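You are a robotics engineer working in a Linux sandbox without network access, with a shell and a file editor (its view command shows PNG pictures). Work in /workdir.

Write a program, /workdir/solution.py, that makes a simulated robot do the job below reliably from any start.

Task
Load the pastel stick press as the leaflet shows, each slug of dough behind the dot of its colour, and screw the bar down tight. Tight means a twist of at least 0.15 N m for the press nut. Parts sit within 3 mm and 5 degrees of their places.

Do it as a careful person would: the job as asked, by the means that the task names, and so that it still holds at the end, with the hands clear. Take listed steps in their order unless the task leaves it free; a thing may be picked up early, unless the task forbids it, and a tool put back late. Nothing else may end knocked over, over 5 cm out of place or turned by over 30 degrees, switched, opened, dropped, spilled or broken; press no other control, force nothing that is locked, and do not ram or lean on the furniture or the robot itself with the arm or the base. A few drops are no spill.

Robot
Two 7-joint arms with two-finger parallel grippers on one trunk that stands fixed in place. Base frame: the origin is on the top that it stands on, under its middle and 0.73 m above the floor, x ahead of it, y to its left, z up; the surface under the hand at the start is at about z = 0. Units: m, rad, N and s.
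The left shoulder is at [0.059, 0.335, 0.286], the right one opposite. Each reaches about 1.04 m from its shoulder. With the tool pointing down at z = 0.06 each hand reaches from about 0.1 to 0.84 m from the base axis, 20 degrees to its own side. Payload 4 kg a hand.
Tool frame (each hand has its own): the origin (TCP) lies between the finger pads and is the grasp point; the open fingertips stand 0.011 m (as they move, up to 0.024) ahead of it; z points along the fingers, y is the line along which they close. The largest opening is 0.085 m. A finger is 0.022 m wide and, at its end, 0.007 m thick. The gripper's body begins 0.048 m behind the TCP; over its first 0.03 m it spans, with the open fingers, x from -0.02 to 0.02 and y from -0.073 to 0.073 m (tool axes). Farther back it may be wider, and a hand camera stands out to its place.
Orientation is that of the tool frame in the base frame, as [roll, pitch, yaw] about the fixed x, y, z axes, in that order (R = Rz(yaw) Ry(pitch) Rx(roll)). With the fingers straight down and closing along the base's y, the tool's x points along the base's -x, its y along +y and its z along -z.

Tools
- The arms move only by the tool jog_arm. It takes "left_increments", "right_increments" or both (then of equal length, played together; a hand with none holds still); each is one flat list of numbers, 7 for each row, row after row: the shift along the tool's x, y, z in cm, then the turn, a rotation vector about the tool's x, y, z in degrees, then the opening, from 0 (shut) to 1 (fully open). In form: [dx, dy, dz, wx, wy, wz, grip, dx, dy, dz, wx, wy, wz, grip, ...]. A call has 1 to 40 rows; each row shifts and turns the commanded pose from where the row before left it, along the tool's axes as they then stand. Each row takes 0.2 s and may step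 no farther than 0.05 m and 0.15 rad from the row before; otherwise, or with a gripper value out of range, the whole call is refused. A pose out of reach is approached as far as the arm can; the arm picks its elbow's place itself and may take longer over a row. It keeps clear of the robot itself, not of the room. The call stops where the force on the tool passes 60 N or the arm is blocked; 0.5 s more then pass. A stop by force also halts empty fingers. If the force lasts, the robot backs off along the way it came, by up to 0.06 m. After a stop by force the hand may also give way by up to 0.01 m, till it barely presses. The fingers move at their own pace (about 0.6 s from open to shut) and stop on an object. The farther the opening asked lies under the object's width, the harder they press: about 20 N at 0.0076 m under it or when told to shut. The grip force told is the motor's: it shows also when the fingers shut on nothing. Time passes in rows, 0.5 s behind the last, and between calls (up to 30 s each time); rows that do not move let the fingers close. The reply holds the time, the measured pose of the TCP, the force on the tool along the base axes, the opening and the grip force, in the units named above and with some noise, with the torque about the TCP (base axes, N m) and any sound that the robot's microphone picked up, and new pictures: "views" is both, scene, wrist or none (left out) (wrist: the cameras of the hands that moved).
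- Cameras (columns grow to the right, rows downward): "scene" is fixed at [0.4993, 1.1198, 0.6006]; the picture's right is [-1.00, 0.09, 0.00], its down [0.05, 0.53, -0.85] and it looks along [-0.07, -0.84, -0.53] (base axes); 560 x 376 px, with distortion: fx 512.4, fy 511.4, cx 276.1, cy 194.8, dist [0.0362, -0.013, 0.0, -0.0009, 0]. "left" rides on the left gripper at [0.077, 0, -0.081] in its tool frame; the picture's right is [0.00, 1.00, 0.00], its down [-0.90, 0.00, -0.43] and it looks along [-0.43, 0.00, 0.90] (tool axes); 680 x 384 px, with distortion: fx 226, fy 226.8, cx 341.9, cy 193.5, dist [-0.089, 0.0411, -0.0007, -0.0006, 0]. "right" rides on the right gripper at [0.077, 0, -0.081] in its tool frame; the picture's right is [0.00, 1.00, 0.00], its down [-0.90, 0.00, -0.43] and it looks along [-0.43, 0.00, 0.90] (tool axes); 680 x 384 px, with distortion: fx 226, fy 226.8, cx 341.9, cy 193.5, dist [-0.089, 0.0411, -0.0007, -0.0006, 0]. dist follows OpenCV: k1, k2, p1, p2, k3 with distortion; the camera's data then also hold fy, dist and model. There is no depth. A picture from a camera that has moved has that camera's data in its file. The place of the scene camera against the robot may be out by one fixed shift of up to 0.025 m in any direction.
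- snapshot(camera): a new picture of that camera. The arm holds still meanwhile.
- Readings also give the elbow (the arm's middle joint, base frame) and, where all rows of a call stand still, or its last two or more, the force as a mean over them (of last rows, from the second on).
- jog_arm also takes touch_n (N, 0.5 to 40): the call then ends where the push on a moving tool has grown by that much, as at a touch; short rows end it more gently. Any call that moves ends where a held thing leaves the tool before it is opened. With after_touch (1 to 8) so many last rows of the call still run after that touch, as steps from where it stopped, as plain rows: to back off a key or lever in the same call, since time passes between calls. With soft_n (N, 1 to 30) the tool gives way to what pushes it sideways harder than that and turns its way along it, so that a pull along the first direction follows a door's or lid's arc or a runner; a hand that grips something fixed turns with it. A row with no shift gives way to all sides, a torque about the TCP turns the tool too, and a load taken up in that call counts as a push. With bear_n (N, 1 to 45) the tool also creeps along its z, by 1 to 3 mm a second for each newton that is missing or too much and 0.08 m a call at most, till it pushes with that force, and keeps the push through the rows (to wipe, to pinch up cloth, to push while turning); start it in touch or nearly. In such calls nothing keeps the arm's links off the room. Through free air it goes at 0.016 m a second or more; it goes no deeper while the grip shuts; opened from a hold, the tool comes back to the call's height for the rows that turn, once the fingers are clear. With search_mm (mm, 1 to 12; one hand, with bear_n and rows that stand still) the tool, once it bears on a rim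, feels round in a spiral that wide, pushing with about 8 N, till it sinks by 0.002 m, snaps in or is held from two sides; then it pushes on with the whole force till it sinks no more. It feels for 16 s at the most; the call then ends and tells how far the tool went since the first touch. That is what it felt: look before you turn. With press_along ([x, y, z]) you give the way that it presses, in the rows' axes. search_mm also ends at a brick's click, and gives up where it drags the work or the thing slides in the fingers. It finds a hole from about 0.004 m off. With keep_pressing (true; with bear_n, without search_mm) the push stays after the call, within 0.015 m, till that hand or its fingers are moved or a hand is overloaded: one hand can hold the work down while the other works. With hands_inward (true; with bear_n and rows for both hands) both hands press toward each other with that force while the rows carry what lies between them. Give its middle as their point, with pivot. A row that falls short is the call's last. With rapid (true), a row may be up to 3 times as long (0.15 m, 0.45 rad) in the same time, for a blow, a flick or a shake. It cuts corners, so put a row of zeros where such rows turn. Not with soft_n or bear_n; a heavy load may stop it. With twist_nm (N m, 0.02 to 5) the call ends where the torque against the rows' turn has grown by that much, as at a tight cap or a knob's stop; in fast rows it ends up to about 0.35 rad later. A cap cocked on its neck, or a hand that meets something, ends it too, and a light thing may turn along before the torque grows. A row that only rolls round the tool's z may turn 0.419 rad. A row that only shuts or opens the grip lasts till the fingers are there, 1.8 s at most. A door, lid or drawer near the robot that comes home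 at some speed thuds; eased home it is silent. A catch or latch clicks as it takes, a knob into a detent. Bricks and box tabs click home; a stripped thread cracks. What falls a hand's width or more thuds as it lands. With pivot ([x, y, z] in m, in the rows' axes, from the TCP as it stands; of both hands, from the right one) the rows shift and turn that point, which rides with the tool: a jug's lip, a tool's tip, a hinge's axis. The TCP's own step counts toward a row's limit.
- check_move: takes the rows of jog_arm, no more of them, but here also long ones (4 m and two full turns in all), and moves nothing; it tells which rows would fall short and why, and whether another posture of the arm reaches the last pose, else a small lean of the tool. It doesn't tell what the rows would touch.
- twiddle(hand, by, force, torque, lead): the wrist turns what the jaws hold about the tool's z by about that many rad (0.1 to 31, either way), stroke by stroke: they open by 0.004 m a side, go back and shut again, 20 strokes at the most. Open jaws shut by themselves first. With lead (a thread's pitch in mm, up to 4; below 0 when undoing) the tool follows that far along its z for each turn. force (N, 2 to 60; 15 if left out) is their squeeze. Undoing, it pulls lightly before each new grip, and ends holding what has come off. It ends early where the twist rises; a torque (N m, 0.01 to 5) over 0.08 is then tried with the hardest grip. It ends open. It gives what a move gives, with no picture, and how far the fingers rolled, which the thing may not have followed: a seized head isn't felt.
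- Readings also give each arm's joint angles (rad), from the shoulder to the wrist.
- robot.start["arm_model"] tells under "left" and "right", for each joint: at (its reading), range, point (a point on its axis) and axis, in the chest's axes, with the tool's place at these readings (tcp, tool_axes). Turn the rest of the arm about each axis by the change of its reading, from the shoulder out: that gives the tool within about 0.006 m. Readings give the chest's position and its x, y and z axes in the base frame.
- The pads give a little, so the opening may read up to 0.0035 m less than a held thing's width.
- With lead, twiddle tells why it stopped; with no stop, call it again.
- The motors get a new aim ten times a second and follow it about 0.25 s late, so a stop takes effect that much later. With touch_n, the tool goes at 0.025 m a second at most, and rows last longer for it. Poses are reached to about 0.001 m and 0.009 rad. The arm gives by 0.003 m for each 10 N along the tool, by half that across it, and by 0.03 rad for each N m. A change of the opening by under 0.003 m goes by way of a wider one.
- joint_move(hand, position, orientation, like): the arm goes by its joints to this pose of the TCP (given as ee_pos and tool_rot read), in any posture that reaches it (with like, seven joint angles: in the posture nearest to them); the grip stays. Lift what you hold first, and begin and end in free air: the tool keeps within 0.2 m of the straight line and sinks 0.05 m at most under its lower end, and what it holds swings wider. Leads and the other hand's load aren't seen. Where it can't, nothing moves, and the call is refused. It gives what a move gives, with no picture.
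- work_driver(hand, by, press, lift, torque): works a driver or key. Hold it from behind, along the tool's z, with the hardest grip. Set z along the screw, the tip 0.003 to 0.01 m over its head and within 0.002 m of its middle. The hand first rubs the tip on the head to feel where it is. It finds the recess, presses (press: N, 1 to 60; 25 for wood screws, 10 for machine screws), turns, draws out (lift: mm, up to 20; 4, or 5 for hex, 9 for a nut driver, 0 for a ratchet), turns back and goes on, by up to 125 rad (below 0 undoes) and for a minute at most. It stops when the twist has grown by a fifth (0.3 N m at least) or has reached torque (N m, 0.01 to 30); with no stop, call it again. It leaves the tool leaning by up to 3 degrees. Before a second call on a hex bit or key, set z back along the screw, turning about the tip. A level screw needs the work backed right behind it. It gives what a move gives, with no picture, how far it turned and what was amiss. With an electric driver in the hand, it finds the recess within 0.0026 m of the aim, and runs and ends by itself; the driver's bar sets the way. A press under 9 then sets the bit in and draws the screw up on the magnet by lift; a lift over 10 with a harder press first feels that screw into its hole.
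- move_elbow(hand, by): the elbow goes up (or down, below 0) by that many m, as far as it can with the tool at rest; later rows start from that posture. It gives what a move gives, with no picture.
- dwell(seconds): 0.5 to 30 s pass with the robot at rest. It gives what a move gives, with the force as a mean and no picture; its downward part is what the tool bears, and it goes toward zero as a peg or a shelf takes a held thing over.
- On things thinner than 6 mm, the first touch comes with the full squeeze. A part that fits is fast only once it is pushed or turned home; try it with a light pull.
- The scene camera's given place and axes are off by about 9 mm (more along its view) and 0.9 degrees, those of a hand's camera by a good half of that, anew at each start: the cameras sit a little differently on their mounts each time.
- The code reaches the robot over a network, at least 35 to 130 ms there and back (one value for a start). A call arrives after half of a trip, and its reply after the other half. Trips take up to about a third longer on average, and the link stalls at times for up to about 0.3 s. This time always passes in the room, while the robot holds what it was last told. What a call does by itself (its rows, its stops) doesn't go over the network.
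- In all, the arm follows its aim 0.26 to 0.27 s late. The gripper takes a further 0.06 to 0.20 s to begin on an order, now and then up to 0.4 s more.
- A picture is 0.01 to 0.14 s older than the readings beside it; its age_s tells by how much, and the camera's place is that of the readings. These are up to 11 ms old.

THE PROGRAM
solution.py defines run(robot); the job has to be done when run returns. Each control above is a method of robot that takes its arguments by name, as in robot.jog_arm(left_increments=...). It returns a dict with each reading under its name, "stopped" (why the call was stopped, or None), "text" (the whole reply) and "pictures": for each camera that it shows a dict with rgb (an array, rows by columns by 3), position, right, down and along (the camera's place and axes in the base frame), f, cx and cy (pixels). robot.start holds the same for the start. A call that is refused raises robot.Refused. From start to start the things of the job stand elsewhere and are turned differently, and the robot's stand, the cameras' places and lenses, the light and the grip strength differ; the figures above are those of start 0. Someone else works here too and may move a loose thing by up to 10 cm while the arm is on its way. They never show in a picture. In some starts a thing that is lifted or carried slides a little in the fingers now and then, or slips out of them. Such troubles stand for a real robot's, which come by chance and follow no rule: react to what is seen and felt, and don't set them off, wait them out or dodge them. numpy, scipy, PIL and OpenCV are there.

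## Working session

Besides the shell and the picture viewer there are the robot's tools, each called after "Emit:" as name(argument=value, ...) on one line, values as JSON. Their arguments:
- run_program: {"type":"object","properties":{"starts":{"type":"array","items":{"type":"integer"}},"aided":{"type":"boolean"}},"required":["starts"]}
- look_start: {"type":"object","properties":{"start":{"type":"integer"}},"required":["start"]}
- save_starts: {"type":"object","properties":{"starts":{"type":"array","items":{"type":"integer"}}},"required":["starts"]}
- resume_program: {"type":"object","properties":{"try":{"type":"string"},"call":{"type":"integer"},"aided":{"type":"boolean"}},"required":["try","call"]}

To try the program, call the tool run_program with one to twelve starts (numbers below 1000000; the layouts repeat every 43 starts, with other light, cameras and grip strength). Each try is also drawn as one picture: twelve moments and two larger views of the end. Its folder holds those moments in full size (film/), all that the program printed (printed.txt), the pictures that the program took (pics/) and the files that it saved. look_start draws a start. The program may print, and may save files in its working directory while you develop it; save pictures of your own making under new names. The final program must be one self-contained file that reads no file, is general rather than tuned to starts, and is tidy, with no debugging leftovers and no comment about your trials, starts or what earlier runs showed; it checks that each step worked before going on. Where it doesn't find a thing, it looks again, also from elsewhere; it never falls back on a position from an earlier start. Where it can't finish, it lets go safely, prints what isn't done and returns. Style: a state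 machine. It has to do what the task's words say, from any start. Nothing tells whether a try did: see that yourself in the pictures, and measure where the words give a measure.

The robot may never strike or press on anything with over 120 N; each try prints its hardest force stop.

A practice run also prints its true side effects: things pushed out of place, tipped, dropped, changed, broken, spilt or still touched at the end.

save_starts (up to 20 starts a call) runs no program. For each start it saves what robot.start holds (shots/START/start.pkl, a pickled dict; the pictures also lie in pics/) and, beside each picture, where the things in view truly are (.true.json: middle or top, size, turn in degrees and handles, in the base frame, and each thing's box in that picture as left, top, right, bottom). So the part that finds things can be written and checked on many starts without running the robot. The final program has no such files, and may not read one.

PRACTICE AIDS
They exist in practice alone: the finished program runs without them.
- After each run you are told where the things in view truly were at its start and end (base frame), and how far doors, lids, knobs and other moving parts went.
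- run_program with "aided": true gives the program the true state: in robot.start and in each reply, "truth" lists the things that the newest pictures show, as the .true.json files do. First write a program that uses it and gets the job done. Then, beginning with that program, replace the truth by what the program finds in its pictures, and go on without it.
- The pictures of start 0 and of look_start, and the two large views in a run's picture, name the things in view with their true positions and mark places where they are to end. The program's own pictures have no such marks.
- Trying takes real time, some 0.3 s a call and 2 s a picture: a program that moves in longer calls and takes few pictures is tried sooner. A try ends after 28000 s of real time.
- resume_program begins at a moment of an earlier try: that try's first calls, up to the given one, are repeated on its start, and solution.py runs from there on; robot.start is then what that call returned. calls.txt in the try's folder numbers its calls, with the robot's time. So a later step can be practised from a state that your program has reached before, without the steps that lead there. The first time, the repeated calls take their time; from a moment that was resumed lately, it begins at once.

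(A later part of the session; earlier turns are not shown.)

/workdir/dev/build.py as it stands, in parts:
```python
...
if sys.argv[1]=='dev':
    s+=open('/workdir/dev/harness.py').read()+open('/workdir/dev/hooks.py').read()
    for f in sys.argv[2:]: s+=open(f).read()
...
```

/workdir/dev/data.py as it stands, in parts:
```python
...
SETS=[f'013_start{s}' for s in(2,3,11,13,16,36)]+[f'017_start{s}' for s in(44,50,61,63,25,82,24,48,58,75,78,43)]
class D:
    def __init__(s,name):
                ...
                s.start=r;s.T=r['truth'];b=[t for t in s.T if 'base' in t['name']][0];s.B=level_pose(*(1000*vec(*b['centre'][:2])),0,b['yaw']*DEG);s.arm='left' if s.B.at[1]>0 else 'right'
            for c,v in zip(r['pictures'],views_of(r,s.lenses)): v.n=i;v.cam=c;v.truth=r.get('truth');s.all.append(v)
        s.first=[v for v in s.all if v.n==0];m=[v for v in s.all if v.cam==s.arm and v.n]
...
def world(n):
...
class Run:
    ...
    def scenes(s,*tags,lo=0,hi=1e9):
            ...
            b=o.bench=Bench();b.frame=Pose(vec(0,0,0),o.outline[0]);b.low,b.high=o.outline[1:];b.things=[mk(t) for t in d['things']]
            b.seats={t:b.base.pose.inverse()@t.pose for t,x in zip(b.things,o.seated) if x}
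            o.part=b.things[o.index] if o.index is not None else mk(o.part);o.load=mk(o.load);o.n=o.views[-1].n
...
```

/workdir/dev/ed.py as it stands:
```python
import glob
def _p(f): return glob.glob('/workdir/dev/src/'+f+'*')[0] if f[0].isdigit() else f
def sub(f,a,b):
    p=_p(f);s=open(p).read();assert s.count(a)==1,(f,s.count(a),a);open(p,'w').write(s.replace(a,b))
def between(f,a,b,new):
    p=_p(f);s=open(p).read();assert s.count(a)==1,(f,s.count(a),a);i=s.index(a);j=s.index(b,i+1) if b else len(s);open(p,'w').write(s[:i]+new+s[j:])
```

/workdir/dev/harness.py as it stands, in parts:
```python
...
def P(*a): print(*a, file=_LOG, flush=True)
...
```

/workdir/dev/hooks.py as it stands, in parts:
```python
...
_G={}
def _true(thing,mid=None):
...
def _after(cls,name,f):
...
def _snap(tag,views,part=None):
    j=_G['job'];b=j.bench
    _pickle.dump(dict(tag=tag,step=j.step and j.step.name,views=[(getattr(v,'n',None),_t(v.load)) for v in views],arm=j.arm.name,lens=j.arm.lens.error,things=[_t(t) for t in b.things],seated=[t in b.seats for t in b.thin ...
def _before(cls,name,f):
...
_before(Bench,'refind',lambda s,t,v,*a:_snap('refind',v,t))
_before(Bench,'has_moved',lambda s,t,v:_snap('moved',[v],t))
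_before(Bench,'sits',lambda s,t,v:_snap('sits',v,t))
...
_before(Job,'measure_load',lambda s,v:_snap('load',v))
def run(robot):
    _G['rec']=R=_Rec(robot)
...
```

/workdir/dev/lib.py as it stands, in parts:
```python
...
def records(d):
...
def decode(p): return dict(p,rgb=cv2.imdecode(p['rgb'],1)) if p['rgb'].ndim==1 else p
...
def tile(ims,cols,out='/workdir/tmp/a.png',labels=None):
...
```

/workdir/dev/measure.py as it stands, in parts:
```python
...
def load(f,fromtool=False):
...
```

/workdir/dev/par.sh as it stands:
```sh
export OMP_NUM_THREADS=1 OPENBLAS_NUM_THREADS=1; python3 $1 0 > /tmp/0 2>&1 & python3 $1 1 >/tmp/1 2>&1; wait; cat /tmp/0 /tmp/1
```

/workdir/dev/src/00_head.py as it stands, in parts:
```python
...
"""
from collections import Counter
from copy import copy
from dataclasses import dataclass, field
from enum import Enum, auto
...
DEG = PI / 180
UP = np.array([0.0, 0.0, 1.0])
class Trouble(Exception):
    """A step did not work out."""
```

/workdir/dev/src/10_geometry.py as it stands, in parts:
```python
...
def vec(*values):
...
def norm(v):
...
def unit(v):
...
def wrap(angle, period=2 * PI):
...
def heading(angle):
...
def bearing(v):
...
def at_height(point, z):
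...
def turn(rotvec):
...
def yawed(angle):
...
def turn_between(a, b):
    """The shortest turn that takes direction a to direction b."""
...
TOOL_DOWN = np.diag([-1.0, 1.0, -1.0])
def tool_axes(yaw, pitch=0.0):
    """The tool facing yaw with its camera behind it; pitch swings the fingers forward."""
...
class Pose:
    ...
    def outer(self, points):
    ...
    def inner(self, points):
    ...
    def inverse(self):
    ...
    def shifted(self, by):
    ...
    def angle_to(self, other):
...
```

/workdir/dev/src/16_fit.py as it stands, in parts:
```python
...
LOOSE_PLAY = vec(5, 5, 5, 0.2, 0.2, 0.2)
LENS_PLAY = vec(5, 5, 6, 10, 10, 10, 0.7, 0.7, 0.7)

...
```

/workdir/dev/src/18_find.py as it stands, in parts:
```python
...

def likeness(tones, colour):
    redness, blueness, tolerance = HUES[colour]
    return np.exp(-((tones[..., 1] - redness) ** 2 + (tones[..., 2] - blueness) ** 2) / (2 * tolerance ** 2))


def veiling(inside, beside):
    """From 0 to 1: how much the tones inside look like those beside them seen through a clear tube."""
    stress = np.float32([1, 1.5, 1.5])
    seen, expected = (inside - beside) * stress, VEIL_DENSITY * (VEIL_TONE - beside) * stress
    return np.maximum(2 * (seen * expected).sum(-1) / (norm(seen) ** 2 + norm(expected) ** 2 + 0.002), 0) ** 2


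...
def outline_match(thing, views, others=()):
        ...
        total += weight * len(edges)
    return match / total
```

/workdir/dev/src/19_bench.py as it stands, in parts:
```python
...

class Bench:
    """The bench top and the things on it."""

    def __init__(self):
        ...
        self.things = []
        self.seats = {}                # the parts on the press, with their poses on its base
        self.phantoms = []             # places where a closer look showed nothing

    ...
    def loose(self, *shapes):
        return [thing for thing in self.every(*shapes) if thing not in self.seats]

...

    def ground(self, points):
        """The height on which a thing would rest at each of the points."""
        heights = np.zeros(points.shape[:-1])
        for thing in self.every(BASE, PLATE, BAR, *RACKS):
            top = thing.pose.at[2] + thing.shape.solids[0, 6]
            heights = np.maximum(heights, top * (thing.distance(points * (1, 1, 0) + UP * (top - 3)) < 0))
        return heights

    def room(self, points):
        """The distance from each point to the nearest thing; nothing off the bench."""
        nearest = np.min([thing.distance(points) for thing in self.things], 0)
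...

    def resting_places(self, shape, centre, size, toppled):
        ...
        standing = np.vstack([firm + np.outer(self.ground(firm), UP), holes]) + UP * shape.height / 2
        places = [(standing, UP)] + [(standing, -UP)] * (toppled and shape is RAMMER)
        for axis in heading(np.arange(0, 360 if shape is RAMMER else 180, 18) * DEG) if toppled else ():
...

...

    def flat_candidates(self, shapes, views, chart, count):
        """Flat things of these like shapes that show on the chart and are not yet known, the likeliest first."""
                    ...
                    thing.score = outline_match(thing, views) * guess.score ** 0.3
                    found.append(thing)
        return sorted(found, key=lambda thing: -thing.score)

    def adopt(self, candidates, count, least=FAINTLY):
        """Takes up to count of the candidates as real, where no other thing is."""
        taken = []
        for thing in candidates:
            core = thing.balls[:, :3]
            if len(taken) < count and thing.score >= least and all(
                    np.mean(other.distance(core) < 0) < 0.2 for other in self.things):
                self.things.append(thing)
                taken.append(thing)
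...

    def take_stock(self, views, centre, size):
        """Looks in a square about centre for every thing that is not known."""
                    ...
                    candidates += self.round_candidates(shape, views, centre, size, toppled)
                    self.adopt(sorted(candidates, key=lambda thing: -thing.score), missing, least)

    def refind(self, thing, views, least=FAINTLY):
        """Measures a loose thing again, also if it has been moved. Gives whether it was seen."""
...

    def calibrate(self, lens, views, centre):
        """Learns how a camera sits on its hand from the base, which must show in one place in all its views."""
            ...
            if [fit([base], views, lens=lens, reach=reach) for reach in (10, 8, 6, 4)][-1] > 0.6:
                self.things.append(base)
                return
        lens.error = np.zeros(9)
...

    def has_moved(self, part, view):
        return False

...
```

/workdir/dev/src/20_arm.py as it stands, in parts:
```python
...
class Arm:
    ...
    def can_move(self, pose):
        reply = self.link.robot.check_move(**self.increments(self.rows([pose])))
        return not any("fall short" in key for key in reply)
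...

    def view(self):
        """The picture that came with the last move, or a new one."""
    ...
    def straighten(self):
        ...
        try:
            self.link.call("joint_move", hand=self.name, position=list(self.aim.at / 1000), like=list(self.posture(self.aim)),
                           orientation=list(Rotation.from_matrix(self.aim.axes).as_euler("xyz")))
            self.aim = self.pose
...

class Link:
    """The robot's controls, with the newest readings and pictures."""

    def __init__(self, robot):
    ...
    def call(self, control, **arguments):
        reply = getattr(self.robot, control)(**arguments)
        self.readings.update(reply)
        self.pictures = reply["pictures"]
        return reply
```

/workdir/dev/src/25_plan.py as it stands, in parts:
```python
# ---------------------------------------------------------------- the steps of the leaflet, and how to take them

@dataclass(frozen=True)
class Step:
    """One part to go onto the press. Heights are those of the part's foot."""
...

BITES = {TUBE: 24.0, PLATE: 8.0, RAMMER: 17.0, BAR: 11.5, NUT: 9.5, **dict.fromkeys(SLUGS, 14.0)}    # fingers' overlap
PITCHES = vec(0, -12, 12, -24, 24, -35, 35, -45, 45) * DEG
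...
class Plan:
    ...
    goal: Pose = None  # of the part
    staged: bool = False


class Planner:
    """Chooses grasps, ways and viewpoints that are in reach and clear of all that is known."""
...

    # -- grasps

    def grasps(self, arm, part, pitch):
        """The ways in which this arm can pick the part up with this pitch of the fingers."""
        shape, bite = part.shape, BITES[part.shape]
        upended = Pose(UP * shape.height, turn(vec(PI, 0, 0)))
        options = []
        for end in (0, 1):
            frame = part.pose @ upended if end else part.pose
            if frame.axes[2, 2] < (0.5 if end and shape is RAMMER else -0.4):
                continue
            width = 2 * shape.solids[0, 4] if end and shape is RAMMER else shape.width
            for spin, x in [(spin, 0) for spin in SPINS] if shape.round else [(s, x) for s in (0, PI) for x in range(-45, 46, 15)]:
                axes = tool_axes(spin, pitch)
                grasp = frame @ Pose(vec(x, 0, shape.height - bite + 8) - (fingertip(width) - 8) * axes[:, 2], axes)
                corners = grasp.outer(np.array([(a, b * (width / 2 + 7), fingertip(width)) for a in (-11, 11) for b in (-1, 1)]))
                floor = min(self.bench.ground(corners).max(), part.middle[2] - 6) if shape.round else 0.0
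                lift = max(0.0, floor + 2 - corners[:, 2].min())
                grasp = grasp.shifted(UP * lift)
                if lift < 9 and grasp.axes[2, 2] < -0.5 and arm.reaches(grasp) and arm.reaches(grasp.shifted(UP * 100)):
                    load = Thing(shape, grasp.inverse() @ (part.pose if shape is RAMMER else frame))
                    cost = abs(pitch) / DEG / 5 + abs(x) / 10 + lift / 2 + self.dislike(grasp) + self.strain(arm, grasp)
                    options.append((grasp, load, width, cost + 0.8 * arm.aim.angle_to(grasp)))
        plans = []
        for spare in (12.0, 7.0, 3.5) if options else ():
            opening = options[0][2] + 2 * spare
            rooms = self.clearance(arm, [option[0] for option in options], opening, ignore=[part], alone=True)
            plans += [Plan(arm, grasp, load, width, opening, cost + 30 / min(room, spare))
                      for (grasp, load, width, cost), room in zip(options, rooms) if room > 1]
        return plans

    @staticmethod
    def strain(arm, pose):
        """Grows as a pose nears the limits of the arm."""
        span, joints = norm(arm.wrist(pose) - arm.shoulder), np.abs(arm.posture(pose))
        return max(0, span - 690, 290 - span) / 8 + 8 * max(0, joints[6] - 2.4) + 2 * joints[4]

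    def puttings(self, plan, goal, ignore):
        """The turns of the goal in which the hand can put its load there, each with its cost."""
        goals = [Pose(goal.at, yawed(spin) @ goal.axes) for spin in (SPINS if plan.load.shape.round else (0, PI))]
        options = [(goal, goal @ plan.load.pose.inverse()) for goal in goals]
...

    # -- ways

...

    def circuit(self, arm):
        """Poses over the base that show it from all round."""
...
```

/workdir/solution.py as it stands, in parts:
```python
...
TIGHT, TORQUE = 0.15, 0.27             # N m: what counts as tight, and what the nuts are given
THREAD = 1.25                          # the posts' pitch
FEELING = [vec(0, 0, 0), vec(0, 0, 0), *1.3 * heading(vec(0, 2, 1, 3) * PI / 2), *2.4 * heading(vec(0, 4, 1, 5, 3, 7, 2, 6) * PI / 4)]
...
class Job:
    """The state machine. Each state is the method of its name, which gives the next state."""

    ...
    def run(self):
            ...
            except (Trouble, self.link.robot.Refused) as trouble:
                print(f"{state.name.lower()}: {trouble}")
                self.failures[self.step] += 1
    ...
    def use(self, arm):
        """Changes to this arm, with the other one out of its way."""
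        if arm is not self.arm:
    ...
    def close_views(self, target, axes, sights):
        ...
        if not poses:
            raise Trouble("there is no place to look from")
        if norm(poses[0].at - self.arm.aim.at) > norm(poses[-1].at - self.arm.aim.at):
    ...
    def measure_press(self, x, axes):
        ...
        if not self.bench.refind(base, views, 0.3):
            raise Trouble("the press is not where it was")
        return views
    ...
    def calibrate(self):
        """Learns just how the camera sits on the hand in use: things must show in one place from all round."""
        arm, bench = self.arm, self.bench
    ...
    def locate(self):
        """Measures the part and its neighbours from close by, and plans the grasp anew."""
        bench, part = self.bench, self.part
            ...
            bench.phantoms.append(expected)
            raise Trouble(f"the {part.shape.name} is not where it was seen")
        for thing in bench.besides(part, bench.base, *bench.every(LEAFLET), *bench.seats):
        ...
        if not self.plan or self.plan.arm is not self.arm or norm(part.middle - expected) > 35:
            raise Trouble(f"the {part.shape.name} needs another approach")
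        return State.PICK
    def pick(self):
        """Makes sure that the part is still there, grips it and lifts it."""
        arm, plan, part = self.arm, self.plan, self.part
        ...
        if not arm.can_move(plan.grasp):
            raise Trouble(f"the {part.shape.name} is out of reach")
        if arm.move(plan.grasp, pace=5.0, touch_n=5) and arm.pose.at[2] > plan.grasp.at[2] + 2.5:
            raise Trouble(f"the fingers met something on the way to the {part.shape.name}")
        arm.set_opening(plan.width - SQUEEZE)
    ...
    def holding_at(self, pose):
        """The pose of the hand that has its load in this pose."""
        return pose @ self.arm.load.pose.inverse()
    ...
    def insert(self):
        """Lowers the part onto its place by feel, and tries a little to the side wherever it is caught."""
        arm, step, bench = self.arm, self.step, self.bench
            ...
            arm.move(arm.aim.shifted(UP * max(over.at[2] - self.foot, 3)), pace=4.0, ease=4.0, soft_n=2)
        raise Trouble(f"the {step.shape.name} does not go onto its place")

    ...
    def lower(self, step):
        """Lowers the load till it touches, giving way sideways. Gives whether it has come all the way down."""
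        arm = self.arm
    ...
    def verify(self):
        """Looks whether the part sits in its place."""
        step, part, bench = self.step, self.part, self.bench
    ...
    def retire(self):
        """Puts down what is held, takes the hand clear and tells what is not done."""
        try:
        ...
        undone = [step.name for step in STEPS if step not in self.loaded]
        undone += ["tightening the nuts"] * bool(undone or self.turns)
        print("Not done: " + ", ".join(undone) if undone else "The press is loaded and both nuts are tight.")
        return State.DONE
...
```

```bash
cd /workdir && python3 - <<'E'
exec(open('dev/ed.py').read())
between('18','def likeness','def veiling','''def likeness(tones, colour):
    """From 0 to 1: how like the colour the tones are. A strong colour may show stronger still."""
    redness, blueness, tolerance = HUES[colour]
    hues = tones[..., 1:]
    if (strength := float(np.hypot(redness, blueness))) > 0.6:
        hues = hues * (strength / np.maximum(norm(hues), strength))[..., None]
    return np.exp(-((hues[..., 0] - redness) ** 2 + (hues[..., 1] - blueness) ** 2) / (2 * tolerance ** 2))


''')
sub('18','    return match / total\n','    return match / total * (1.8 if thing.shape.clear else 1.0)\n')
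sub('00','from collections import Counter\n','from collections import Counter\nfrom contextlib import suppress\n')
sub('00','import dataclass, field','import dataclass, field, replace')
# steps move next to the shapes
s=open('dev/src/25_plan.py').read();i=s.index('@dataclass(frozen=True)\nclass Step');j=s.index('BITES = {')
open('dev/src/13_steps.py','w').write('# ---------------------------------------------------------------- the steps of the leaflet\n\n'+s[i:j].rstrip()+'\n')
open('dev/src/25_plan.py','w').write('# ---------------------------------------------------------------- planning\n\n'+s[j:])

sub('19',"        self.seats = {}                # the parts on the press, with their poses on its base\n","        self.seated = {}               # for each step that is done, its part on the press\n")
sub('19','if thing not in self.seats]','if thing not in self.seated.values()]')
between('19','    def ground(','    def room(','''    def ground(self, points):
        """The height on which a thing would rest at each of the points."""
        heights = np.zeros(points.shape[:-1])
        for thing in self.every(BASE, PLATE, BAR, *RACKS):
            local = np.abs(thing.pose.inner(points))
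            over = (local[..., 0] < thing.shape.length / 2) & (local[..., 1] < thing.shape.width / 2)
            heights = np.maximum(heights, over * (thing.pose.at[2] + thing.shape.solids[0, 6]))
        return heights

''')
between('19','        places = [(standing, UP)]','    def flat_candidates','''        middles, axes = [], []
        for axis in (UP, -UP)[:1 + shape.headed]:
            middles.append(standing)
            axes.append(np.tile(axis, (len(standing), 1)))
        along, slopes = np.linspace(-0.49, 0.49, 7)[:, None] * shape.height, vec(0, -1, 1, -2, 2, -3, 3, -4, 4) / 8
        for direction in heading(np.arange(0, 360 if shape.headed else 180, 18) * DEG) if toppled else ():
            props = self.ground(spots + along[..., None] * direction) + shape.radius(along + shape.height / 2)
            heights = np.array([(props - slope * along).max(0) for slope in slopes])
            middles.append(spots + np.outer(heights.min(0), UP))
            axes.append(unit(direction + np.outer(slopes[heights.argmin(0)], UP)))
        middles, axes = np.vstack(middles), np.vstack(axes)
        free = self.room(middles) > 4
        return middles[free], axes[free]

    def round_candidates(self, shape, views, centre, size, toppled=False):
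        """Round parts of this shape that show near centre and are not yet known, the likeliest first."""
        middles, axes = self.resting_places(shape, centre, size, toppled)
        scores = np.zeros(len(middles))
        for first in range(0, len(middles), 8000):
            batch = slice(first, first + 8000)
            scores[batch] = resemblance(shape, middles[batch], axes[batch], views) * self.credit(middles[batch])
        best = peaks(np.c_[middles, 25 * axes], scores, (3 + int(size / 120)) * (1 + (toppled or shape.headed)), 20)
        found = climb(shape, middles[best], axes[best], views, self.every(LEAFLET), toppled) if best else []
        for thing in found:
            thing.score *= self.credit(thing.middle)
        return ranked(thing for thing in found if self.has_room_for(thing))

    def credit(self, places):
        """Less than 1 where a closer look or a grasp has already shown nothing."""
        return 0.8 ** sum(norm(places - phantom) < 15 for phantom in self.phantoms)

    def has_room_for(self, thing):
        core = thing.balls[:, :3]
        return core[:, 2].min() > -4 and all(np.mean(other.distance(core) < 0) < 0.2 for other in self.things)

''')
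sub('19','''                    found.append(thing)
        return sorted(found, key=lambda thing: -thing.score)''','''                    found.append(thing)
        return ranked(found)''')
sub('19','class Bench:','''def ranked(things):
    return sorted(things, key=lambda thing: -thing.score)


class Bench:''')
between('19','    def adopt(','    def take_stock','''    def adopt(self, candidates, count, least=FAINTLY):
        """Takes up to count of the best candidates as real, where no other thing is."""
        full = len(self.things) + count
        for thing in ranked(candidates):
            if len(self.things) < full and thing.score >= least and self.has_room_for(thing):
                self.things.append(thing)

''')
sub('19','self.adopt(sorted(candidates, key=lambda thing: -thing.score), missing, least)','self.adopt(candidates, missing, least)')
between('19','    def refind(','    def calibrate','''    def examine(self, shape, views, centre, size, toppled):
        """Like round_candidates, but for close views: each part is fitted, and its outline counts too."""
        found = self.round_candidates(shape, views, centre, size, toppled)
        for thing in found:
            fit([thing], views, self.things, LOOSE_PLAY if toppled else LEVEL_PLAY, reach=3)
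            thing.score = np.sqrt(thing.score * max(outline_match(thing, views, self.things), 0))
        return ranked(thing for thing in found if self.has_room_for(thing))

    def sightings(self, thing, views):
        """Where the views show a thing that is left out of the known ones: at its place, then ever farther off."""
        if thing.shape.round:
            yield self.examine(thing.shape, views, thing.middle, 32, False)
            if not thing.upright:
                yield self.examine(thing.shape, views, thing.middle, 32, True)
            for toppled in (False, True):
                yield [other for other in self.examine(thing.shape, views, thing.middle, 240, toppled) if other.score > CLEARLY]
        else:
            for moved in (False, True):
                chart = Chart(views, at_height(thing.middle, 12), 520) if moved else None
                found = self.flat_candidates([thing.shape], views, chart, 2) if moved else [copy(thing)]
                for other in found:
                    fit([other], views, self.things)
                    other.score = 0.85 * outline_match(other, views, self.things)
                yield found

    def refind(self, thing, views):
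        """Measures a thing again, also if it has been moved. Gives whether it was seen."""
        self.things.remove(thing)
        found = []
        for more in self.sightings(thing, views):
            found = ranked(found + more)
            if found and found[0].score > CLEARLY:
                break
        self.things.append(thing)
        if not found or found[0].score < FAINTLY:
            return False
        for part in self.seated.values() if thing.shape is BASE else ():
            part.pose = found[0].pose @ thing.pose.inverse() @ part.pose
        thing.pose, thing.score = found[0].pose, max(found[0].score, thing.score)
        return True

''')
between('19','    def has_moved',None,'''    def shows(self, thing, views):
        """Whether the views show the thing just where it is thought to be."""
        least = 0.36 if thing.shape.clear else 0.42 if thing.shape.round else 0.6
        return outline_match(thing, views, self.things) > least

    def check_seat(self, step, views, height=None):
        """Notes and gives whether the views show the step's part in its place on the press."""
        self.things = self.besides(self.seated.pop(step, None))
        part = Thing(step.shape, self.base.pose @ level_pose(step.x, 0, height or step.seat))
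        part.score = outline_match(part, views, self.things)
        if step.shape in SLUGS:
            top = part.pose.outer(patch(6, 6) + UP * step.shape.height)
            part.score = min(likeness(sample(view.tones, view.pixels(top)), step.shape.colour).mean()
                             + (view.cover(top).min() == 0) for view in views) * (part.score > 0.2)
        if part.score > 0.3:
            self.things.append(part)
            self.seated[step] = part
        return step in self.seated

    def changes(self, views, earlier):
        return []
''')

between('25','BITES = {','AMPLE =','''BITES = {TUBE: 24.0, PLATE: 8.0, RAMMER: 17.0, BAR: 11.5, NUT: 11.0, **dict.fromkeys(SLUGS, 14.0)}    # fingers' overlap
PITCHES = vec(0, -12, 12, -24, 24, -35, 35, -45, 45, -56, 56) * DEG
SPINS = np.arange(0, 360, 15) * DEG
STEEPEST = -0.5                        # the fingers point down by at least this much
''')
between('25','    # -- grasps','    @staticmethod\n    def strain','''    # -- grasps

    @staticmethod
    def end_holds(part, pitch):
        """Holds on the part's upper end, with the fingers at this pitch to its axis: spot, axes, width and cost."""
        shape = part.shape
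        depth = BITES[shape] - 8
        for end, height in ((np.eye(3), shape.height - depth), (turn(vec(PI, 0, 0)), depth)):
            frame = part.pose.axes @ end
            if frame[2, 2] < (0.5 if shape.headed and height == depth else -0.4):
                continue
            if not shape.round:
                yield from ((part.pose.outer(vec(x, 0, height)), frame @ tool_axes(spin, pitch), shape.width, abs(x) / 10)
                            for spin in (0, PI) for x in range(-45, 46, 15))
                continue
            frame = frame @ yawed(bearing(frame[2]))
            height = max(height, 7.0)
            yield from ((part.pose.outer(UP * height), frame @ tool_axes(spin, pitch), 2 * shape.radius(height), 0)
                        for spin in SPINS)

    @staticmethod
    def body_holds(part, pitch):
        """Holds from above on a toppled part: across it, or on both its ends."""
        shape = part.shape
        side = unit(np.cross(UP, part.axis))
        frame = np.array([part.axis, side, np.cross(part.axis, side)]).T
        for flip in (0, PI):
            for share in (0.2, 0.5, 0.85) if not shape.headed else (0.3, 0.7, 0.85):
                height = share * shape.height
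                yield part.pose.outer(UP * height), frame @ tool_axes(flip, pitch), 2 * shape.radius(height), 4 * abs(share - 0.5)
            for off in (0, -6, 6):
                yield part.middle + off * side, frame @ tool_axes(flip + PI / 2, pitch), shape.height, 6 + abs(off) / 2

    def grasps(self, arm, part, holds):
        """Those of the holds that this arm can take, the easiest first."""
        shape, plans = part.shape, []
        for spot, axes, width, cost in holds:
            grasp = Pose(spot - (fingertip(width) - 8) * axes[:, 2], axes)
            corners = grasp.outer(np.array([(a, b * (width / 2 + 11), fingertip(width)) for a in (-11, 11) for b in (-1, 1)]))
            floor = np.minimum(self.bench.ground(corners), spot[2] - 5) if shape.round else 0.0
            lift = max(0.0, np.max(floor + 2 - corners[:, 2]))
            grasp = grasp.shifted(UP * lift)
            if lift < 9 and axes[2, 2] < STEEPEST and arm.reaches(grasp) and arm.reaches(grasp.shifted(UP * 100)):
                held = grasp.inverse() @ part.pose
                if not shape.headed and held.axes[2, 2] > 0:
                    held = held @ Pose(UP * shape.height, turn(vec(PI, 0, 0)))
                cost += lift / 2 + self.dislike(grasp) + self.strain(arm, grasp) + 0.8 * arm.aim.angle_to(grasp)
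                plans.append(Plan(arm, grasp, Thing(shape, held), width, width, cost))
        options = []
        for width in {plan.width for plan in plans}:
            alike = [plan for plan in plans if plan.width == width]
            for spare in (12.0, 7.0, 3.5):
                rooms = self.clearance(arm, [plan.grasp for plan in alike], width + 2 * spare, ignore=[part], alone=True)
                options += [replace(plan, opening=width + 2 * spare, cost=plan.cost + 30 / min(room, spare))
                            for plan, room in zip(alike, rooms) if room > 1]
        return sorted(options, key=lambda plan: plan.cost)

''')
between('25','    def puttings','    # -- ways','''    def puttings(self, plan, goal, part):
        """The plan completed with each turn of the goal in which the hand can put its load there."""
        arm, options = plan.arm, []
        for spin in SPINS if plan.load.shape.round else (0, PI):
            turned = Pose(goal.at, yawed(spin) @ goal.axes)
            pose = turned @ plan.load.pose.inverse()
            if pose.axes[2, 2] < STEEPEST and arm.reaches(pose) and arm.reaches(Pose(at_height(pose.at, 185), pose.axes)):
                cost = self.dislike(pose) + self.strain(arm, pose) + 0.2 * abs(arm.posture(pose)[6] - arm.posture(plan.grasp)[6])
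                cost += 2 * abs(pose.axes[:, 1] @ self.bench.base.pose.axes[:, 0])       # fingers beside the row of studs
                cost += 5 * turned.axes[:, 2] @ heading(bearing(goal.at - arm.shoulder))      # a lying part's top toward the arm
                options.append((turned, pose, cost))
        rooms = self.clearance(arm, [pose for _, pose, _ in options], plan.width + 10, None, [part], True) if options else []
        return [replace(plan, goal=turned, cost=plan.cost + cost + 30 / min(room, 10))
                for (turned, _, cost), room in zip(options, rooms) if room > 1]

    def transfer(self, part, holds, goals):
        """The best plan to take the part by one of holds(part, pitch) and bring it to one of goals(plan), or None."""
        best = None
        for rank, arm in enumerate(self.arms):
            for pitch in PITCHES:
                toll = 35 * rank + abs(pitch) / DEG / 5
                if best and best.cost < toll + 6:
                    break
                for plan in self.grasps(arm, part, holds(part, pitch))[:1 if part.upright else 4]:
                    plan.cost += toll
                    options = [option for goal in goals(plan) for option in self.puttings(plan, goal, part)]
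                    best = cheapest([best, *options])
        return best

    def free_spots(self, near):
        """A few clear places on the bench, in easy reach of the working arm."""
        spots = self.bench.spots(near, 1000, 20)
        span = norm((spots - self.arms[0].shoulder)[:, :2])
        merit = 40 + np.minimum(self.bench.room(spots + UP * 8), 80) - norm(spots - near) / 20
        merit *= (span > 290) & (span < 620) & (self.bench.overhang(spots).max(-1) < -70) & (norm(spots) > 200)
        return spots[peaks(spots, merit, 4, 80)]

    @staticmethod
    def laid(plan, spot):
        """The pose in which the plan's load lies on its side at the spot, with the hand as upright as may be."""
        shape, axis = plan.load.shape, plan.load.axis
        tipped = 20 * DEG * (shape is NUT)             # a nut would roll: it is let fall on its hub
        up = unit(-UP + axis[2] * axis) * np.cos(tipped) + axis * np.sin(tipped)
        axes = TOOL_DOWN @ turn(turn_between(up, -UP)) @ plan.load.pose.axes
        return Pose(spot + UP * (shape.width / 2 + 4) - axes @ shape.middle, axes)

    def plan(self, part, step):
        """Straight onto the press where that is possible; else to a place on the bench that brings it nearer."""
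        if part.upright or not part.shape.round:
            plan = self.transfer(part, self.end_holds, lambda _: [self.bench.base.pose @ level_pose(step.x, 0, step.release)])
            if plan or not part.shape.round:
                return plan
        spots = self.free_spots(part.middle)
        plan = self.transfer(part, self.end_holds, lambda _: [level_pose(*spot[:2], 3) for spot in spots])
        if not part.upright and (not plan or plan.cost > 40):
            holds = self.end_holds if part.axis[2] < -0.8 else self.body_holds
            other = self.transfer(part, holds, lambda plan: [self.laid(plan, spot) for spot in spots])
            plan = cheapest([plan, other and replace(other, cost=other.cost + 25)])
        return plan and replace(plan, staged=True, cost=plan.cost + 30)

    def shelving(self, plan, part):
        """A plan to put the held part back on the bench, or None."""
        goals = [plan.grasp @ plan.load.pose]
        if part.shape.round:
            goals = [Pose(at_height(spot, plan.goal.at[2] if plan.staged else 3), plan.goal.axes)
                     for spot in self.free_spots(plan.arm.aim.at)]
        return cheapest(option for goal in goals for option in self.puttings(replace(plan, staged=True), goal, part))

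    def nut_grip(self, nut):
        """The arm and the pose with which to turn a nut, wound back so that the wrist has room for its strokes."""
        options = []
        for rank, arm in enumerate(self.arms):
            at = nut.pose.at + UP * (NUT.height - BITES[NUT] + 1 + fingertip(NUT.width))
            pose = Pose(at, tool_axes(bearing(at - arm.shoulder) + 1.5 * PI))
            span = norm(arm.wrist(pose.shifted(UP * 15)) - arm.shoulder)
            options.append((max(span - REACH_MAX, REACH_MIN - span, 0) + rank + self.dislike(pose), arm, pose))
        return min(options, key=lambda option: option[0])[1:]

''')
sub('25','class Planner:','''def cheapest(plans):
    return min(filter(None, plans), key=lambda plan: plan.cost, default=None)


class Planner:''')
between('25','    def circuit(','    @staticmethod\n    def tour','''    def circuit(self, arm, target):
        """Poses that show the target from all round."""
        facings = bearing(target - arm.shoulder) + vec(40, 135, 225, 320) * DEG
        return self.tour(arm, [pose for yaw in facings for pose in self.viewpoints(arm, target, tool_axes(yaw), [(0, 26)])])

''')
E
cat > dev/src/30_job.py <<'E'
# ---------------------------------------------------------------- the job

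SIDE_SIGHTS = [(-36, 12), (36, 12)]
ALL_SIGHTS = [(-36, 8), (0, 33), (36, 8)]
SQUEEZE = 9.0                          # how far under a part's width the fingers are told to shut
SNUG, TIGHT = 0.06, 0.27               # N m; the task asks for 0.15 at least
THREAD = 1.25                          # the posts' pitch
FEELING = [(0, 0), (0, 0), (-1.5, 0), (1.5, 0), (0, -1.3), (0, 1.3), (-3, 0), (3, 0),
           (-1.7, 1.5), (1.7, -1.5), (1.7, 1.5), (-1.7, -1.5)]           # along the tool's x and y
MOST_TRIES = 14                        # at any one step


class State(Enum):
    PREPARE = auto()
    SURVEY = auto()
    CALIBRATE = auto()
    CHOOSE = auto()
    SEARCH = auto()
    LOCATE = auto()
    PICK = auto()
    SET_DOWN = auto()
    INSERT = auto()
    VERIFY = auto()
    SCREW = auto()
    INSPECT = auto()
    RECOVER = auto()
    RETIRE = auto()
    DONE = auto()


class Job:
    """The state machine. Each state is the method of its name, which gives the next state."""

    def __init__(self, robot):
        self.link = Link(robot)
        self.arms = [Arm(self.link, name) for name in ("left", "right")]      # the working arm comes first
        self.arm = None                # the arm in use
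        self.bench = Bench()
        self.planner = Planner(self.bench, self.arms)
        self.centre = None             # of the work
        self.views = []                # of the last survey
        self.astray = False            # whether something has gone astray since then
        self.suspects = []             # places where it may lie
        self.step = self.part = self.plan = None
        self.turns = []                # the nuts yet to be turned, with their torques
        self.tries = Counter()

    def run(self):
        state = State.PREPARE
        while state is not State.DONE:
            try:
                state = getattr(self, state.name.lower())()
            except Trouble as trouble:
                print(f"{state.name.lower()}: {trouble}")
                self.tries[self.step] += 1
                state = State.RECOVER if self.tries[self.step] <= MOST_TRIES else State.RETIRE

    # -- moving

    def travel(self, goal, look=False):
        arm = self.arm
        try:
            arm.follow(paced(arm.aim, self.planner.route(arm, goal), ease=2.0) + [goal] * look, look=look)
        except Trouble:
            self.check_hold()
            self.planner.shunned.append(goal)
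            raise
        self.check_hold()

    def rise(self, height):
        aim = self.arm.aim
        if aim.at[2] < height:
            self.arm.move(self.arm.drawn_in(Pose(at_height(aim.at, height), aim.axes)), ease=10.0)

    def use(self, arm):
        """Changes to this arm, with the other one out of its way."""
        if arm is not self.arm:
            self.rise(330)
            self.travel(self.planner.parking(self.arm, self.centre) if self.arm is self.arms[0] else self.arm.home)
            self.arm.straighten()
            self.arm = arm
        if arm.askew:
            with suppress(Trouble):
                self.rise(260)
            arm.straighten()

    # -- holding

    @property
    def holds(self):
        return self.arm.load is not None and abs(self.arm.gap - self.plan.width) < 4.5

    @property
    def foot(self):
        """The height of the held part's foot."""
        return (self.arm.pose @ self.arm.load.pose).at[2]

    def check_hold(self):
        if self.arm.load and not self.holds:
            raise Trouble(f"the {self.part.shape.name} has left the fingers")

    def holding_at(self, pose):
        """The pose of the hand that has its load in this pose."""
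        return pose @ self.arm.load.pose.inverse()

    def align(self, pose):
        """Corrects what the arm's readings show its load to be off the pose by."""
        arm = self.arm
        for _ in range(3):
            held = arm.pose @ arm.load.pose
            miss = (pose.at - held.at) * (1, 1, 0)
            twist = 0.0 if arm.load.shape.round else wrap(bearing(pose.axes[:, 0]) - bearing(held.axes[:, 0]))
            if norm(miss) + POST_X * abs(twist) < 0.5:
                return
            arm.follow([Pose(arm.aim.at + 0.7 * miss, yawed(0.7 * twist) @ arm.aim.axes)])

    def lower(self, step):
        """Lowers the load till it touches, giving way sideways. Gives whether it has come all the way down."""
        arm = self.arm
        down = step.release + min(6.0, 0.62 * (step.mouth - step.release))
        for _ in range(3):
            arm.move(arm.aim.shifted(UP * (step.release - 2 - self.foot)), pace=3.0, touch_n=5, soft_n=1.5)
            self.check_hold()
            if not down < self.foot < step.mouth - 7:
                break
            arm.move(arm.aim.shifted(UP * 3), pace=1.5, soft_n=1.5)
        return self.foot <= down

    def let_go(self):
        arm = self.arm
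        self.part.pose = arm.pose @ arm.load.pose
        arm.load = None
        arm.set_opening(self.plan.width + 10)
        arm.move(arm.aim.shifted(UP * 32), pace=8.0, ease=8.0)

    # -- looking

    def look_from(self, poses):
        views = []
        for pose in poses:
            self.travel(pose, look=True)
            views.append(self.arm.view())
            if pose.at[2] > 300:
                self.arm.straighten()
        if not views:
            raise Trouble("there is no place to look from")
        return views

    def look_round(self, target):
        self.arm.opening = FULL_GAP
        return self.look_from(self.planner.circuit(self.arm, target))

    def look_closely(self, target, axes, sights):
        poses = self.planner.viewpoints(self.arm, target, axes, sights)
        if poses and norm(poses[0].at - self.arm.aim.at) > norm(poses[-1].at - self.arm.aim.at):
            poses.reverse()
        return self.look_from(poses)

    def measure_press(self, views):
        if not self.bench.refind(self.bench.base, views):
            raise Trouble("the press is not where it was")
        return views

    def look_at_seat(self, step, axes):
        """Looks at a step's place on the press from two sides, and measures the press again."""
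        target = self.bench.base.pose.outer(vec(step.x, 0, max(45.0, step.seat)))
        return self.measure_press(self.look_closely(target, axes, SIDE_SIGHTS))

    def sits(self, step, height=None):
        """Whether the step's part is in its place; where it does not seem to be, a look from all round decides."""
        self.arm.opening = 60.0
        if self.bench.check_seat(step, self.look_at_seat(step, self.arm.aim.axes), height):
            return True
        views = self.look_round(self.bench.base.pose.outer(vec(step.x, 0, max(60.0, step.seat))))
        return self.bench.check_seat(step, self.measure_press(views), height)

    # -- states

    def prepare(self):
        """Finds the bench in the first pictures, picks the arm nearer to the work and lifts both hands."""
        scene = View(self.link.robot.start["pictures"]["scene"], Lens())
        self.centre = self.bench.trace_outline([scene] + [arm.first_view for arm in self.arms])
        self.arms.sort(key=lambda arm: norm(arm.shoulder - self.centre))
        for self.arm in self.arms:
            self.rise(330)
        return State.SURVEY

    def survey(self):
        """Looks over the whole work: from the same places again to see what has changed, else from new ones."""
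        arm, bench = self.arms[0], self.bench
        self.use(arm)
        self.rise(330)
        arm.opening = FULL_GAP
        earlier, spots = self.views, bench.spots(self.centre, 1100, 40)
        spots = spots[norm(spots - self.centre) < 480 + 20 * self.tries[self.step]]
        self.views = self.look_from([view.tool for view in earlier] if self.astray else
                                    self.planner.stations(arm, spots, 12, self.centre, 500 if bench.every(LEAFLET) else 240))
        if not arm.calibrated:
            bench.calibrate(arm.lens, self.views, self.centre)
            self.views = [view.renewed() for view in self.views]
            bench.trace_outline(self.views)
        bench.things = bench.every(BASE, LEAFLET) + list(bench.seated.values())
        bench.take_stock(self.views, self.centre, 1200)
        self.suspects = bench.changes(self.views, earlier if self.astray else [])
        self.astray = False
        return State.CHOOSE if arm.calibrated else State.CALIBRATE

    def calibrate(self):
        """Learns just how the camera sits on the hand in use: things must show in one place from all round."""
        arm, bench = self.arm, self.bench
        marks, play, views, reaches = [bench.base], LEVEL_PLAY, self.views, (4, 3)
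        if arm is not self.arms[0]:
            marks, play, reaches = [copy(thing) for thing in bench.every(BASE, PLATE, BAR, *RACKS)], play / 100, (10, 8, 6, 4, 3)
            spots = np.vstack([mark.balls[::40, :3] for mark in marks])
            views = self.look_from(self.planner.stations(arm, spots, 7, self.centre, 600))
        views = views + self.look_from(self.planner.circuit(arm, at_height(bench.base.middle, 100)) or [arm.aim])
        for reach in reaches:
            fit(marks, views, bench.loose(TUBE, RAMMER, *SLUGS), play, lens=arm.lens, reach=reach)
        arm.calibrated = True
        return State.CHOOSE

    def choose(self):
        """Takes the leaflet's next step, and the part for it that is easiest to fetch."""
        self.step = step = next((step for step in STEPS if step not in self.bench.seated), None)
        if not step:
            return State.SCREW if self.turns else State.RETIRE
        plans = [(part, plan) for part in self.bench.loose(step.shape)
                 if part.score >= CLEARLY and (plan := self.planner.plan(part, step))]
        if not plans:
            return State.SEARCH
        self.part, self.plan = min(plans, key=lambda pair: pair[1].cost)
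        return State.LOCATE

    def search(self):
        """Looks from all round at each place where the part for the step may be."""
        bench, shape = self.bench, self.step.shape
        self.use(self.arms[0])
        places, found = self.suspects + [part.middle for part in ranked(bench.loose(shape))], []
        while places and not any(part.score > CLEARLY for part in found):
            place = places[0]
            places = self.suspects = [other for other in places if norm(other - place) > 25]
            bench.things = bench.besides(*(part for part in bench.loose(shape) if norm(part.middle - place) < 25))
            if poses := self.planner.circuit(self.arm, place):
                self.arm.opening = FULL_GAP
                found += bench.examine(shape, self.look_from(poses), place, 60, True)[:1]
        bench.phantoms += [part.middle for part in found if part.score < CLEARLY]
        for part in ranked(found)[:1]:
            if part.score > FAINTLY and self.planner.plan(part, self.step):
                part.score = max(part.score, CLEARLY)
                bench.things.append(part)
                return State.CHOOSE
        raise Trouble(f"no {shape.name} is in view and in reach")

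    def locate(self):
        """Measures the part and its neighbours from close by, and plans the grasp anew."""
        bench, part = self.bench, self.part
        self.use(self.plan.arm)
        if not self.arm.calibrated:
            return State.CALIBRATE
        self.arm.opening = 60.0
        expected = part.middle
        views = self.look_closely(expected, self.plan.grasp.axes, ALL_SIGHTS)
        if not bench.refind(part, views):
            bench.discard(part)
            self.astray = True
            raise Trouble(f"the {part.shape.name} is not where it was seen")
        for thing in bench.besides(part, bench.base, *bench.every(LEAFLET), *bench.seated.values()):
            if thing.distance(part.middle) < 90 and sum(view.cover(thing.middle) > 0.8 for view in views) > 1:
                bench.refind(thing, views)
        confirmed = self.plan.doubted and norm(part.middle - expected) < 3
        self.plan = self.planner.plan(part, self.step)
        if not self.plan or self.plan.arm is not self.arm or norm(part.middle - expected) > 35:
            raise Trouble(f"the {part.shape.name} needs another approach")
        self.plan.doubted = confirmed
        return State.PICK

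    def pick(self):
        """Makes sure that the part is still there, grips it and lifts it."""
        arm, plan, part = self.arm, self.plan, self.part
        arm.opening = plan.opening
        self.travel(plan.grasp.shifted(UP * 45), look=True)
        if not plan.doubted and not self.bench.shows(part, [arm.view()]) and self.tries[self.step] < MOST_TRIES - 3:
            plan.doubted = True
            self.tries[self.step] += 0.5
            return State.LOCATE
        self.planner.shunned.append(plan.grasp)
        if not arm.can_move(plan.grasp):
            raise Trouble(f"the {part.shape.name} is out of reach")
        if arm.move(plan.grasp, pace=5.0, ease=1.0, touch_n=5) and arm.pose.at[2] > plan.grasp.at[2] + 2.5:
            raise Trouble(f"the fingers met something on the way to the {part.shape.name}")
        arm.set_opening(plan.width - SQUEEZE)
        held = arm.pose.inverse() @ plan.grasp @ plan.load.pose
        arm.load = Thing(part.shape, plan.load.pose.shifted((held.at - plan.load.pose.at) * (1, 0, 1)))
        if not self.holds:
            self.bench.discard(part)
            raise Trouble(f"the fingers did not get the {part.shape.name}")
        self.bench.things.remove(part)
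        arm.move(arm.aim.shifted(UP * 14), pace=5.0, ease=5.0)
        self.check_hold()
        self.planner.shunned.pop()
        return State.SET_DOWN if plan.staged else State.INSERT

    def set_down(self):
        """Puts the part on a clear place of the bench, to grip it afresh from there."""
        arm, down = self.arm, self.holding_at(self.plan.goal)
        self.travel(down.shifted(UP * 10))
        for _ in range(2):
            if arm.pose.at[2] > down.at[2]:
                arm.move(down.shifted(-UP * 10), pace=2.0, touch_n=4)
        self.check_hold()
        self.let_go()
        self.bench.things.append(self.part)
        self.tries[self.step] += 0.5
        return State.CHOOSE if self.tries[self.step] <= MOST_TRIES else State.RETIRE

    def insert(self):
        """Lowers the part onto its place by feel, and tries a little to the side wherever it is caught."""
        arm, step, base = self.arm, self.step, self.bench.base
        over = (base.pose.inverse() @ self.plan.goal).shifted(UP * (step.mouth + 4 - step.release))
        for _ in range(3):
            expected = base.pose @ over
            self.travel(self.holding_at(expected).shifted(UP * 20), look=True)
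            view, = self.measure_press([arm.view()])
            if norm((base.pose @ over).at - expected.at) < 3:
                break
        if not step.shape.round:
            fit([arm.load], [View(view.picture, arm.lens, level_pose(0, 0), arm.gap)], play=HELD_PLAY, reach=5)
        for offset in FEELING:
            aim = (base.pose @ over).shifted(arm.aim.axes @ vec(*offset, 0) * (1, 1, 0))
            arm.move(self.holding_at(aim), pace=4.0, ease=1.0, touch_n=8)
            self.align(aim)
            if self.lower(step):
                self.let_go()
                return State.VERIFY
            arm.move(arm.aim.shifted(UP * max(aim.at[2] - self.foot, 3)), pace=4.0, ease=4.0, soft_n=2)
        raise Trouble(f"the {step.shape.name} does not go onto its place")

    def verify(self):
        """Looks whether the part sits in its place."""
        if not self.sits(self.step):
            self.astray = True
            raise Trouble(f"{self.step.name} is not in its place")
        self.turns = list(TURNS)
        return State.CHOOSE

    def screw(self):
        """Turns the next nut down until its twist rises to the torque, and looks whether it is down on the bar."""
        step, torque = self.turns[0]
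        nut = self.bench.seated[step]
        arm, grip = self.planner.nut_grip(nut)
        self.use(arm)
        if not arm.calibrated:
            return State.CALIBRATE
        arm.opening = NUT.width + 16
        self.look_at_seat(step, grip.axes)
        for _ in range(5):
            grip = self.planner.nut_grip(nut)[1]
            self.travel(grip.shifted(UP * 22))
            arm.move(grip, pace=5.0, ease=1.0, touch_n=5)
            rolled, risen = arm.twiddle(20, torque, THREAD)
            nut.pose = Pose(at_height(nut.pose.at, max(NUT_SEAT, nut.pose.at[2] - THREAD * rolled / (2 * PI))), nut.pose.axes)
            arm.move(arm.aim.shifted(UP * 22), pace=8.0)
            if risen:
                break
        if not self.sits(step, NUT_SEAT):
            self.astray = True
            raise Trouble(f"{step.name} is not down on the bar")
        if not risen:
            raise Trouble(f"{step.name} does not come tight")
        self.turns.pop(0)
        return State.CHOOSE

    def inspect(self):
        """After something has gone astray: looks which places of the step's kind are filled."""
        bench = self.bench
        self.use(self.arms[0])
        views = self.measure_press(self.look_round(at_height(bench.base.middle, 100)))
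        for step in STEPS:
            if step.shape is (self.step or STEPS[-1]).shape:
                was = bench.seated.get(step)
                height = was.pose.at[2] if was else None
                if bench.check_seat(step, views, height) != bool(was):
                    self.sits(step, height)
        return State.SURVEY

    def recover(self):
        """Gets the hand clear. A part that it still holds is put down, and what has gone astray is looked for."""
        arm = self.arm
        if not self.arms[0].calibrated:
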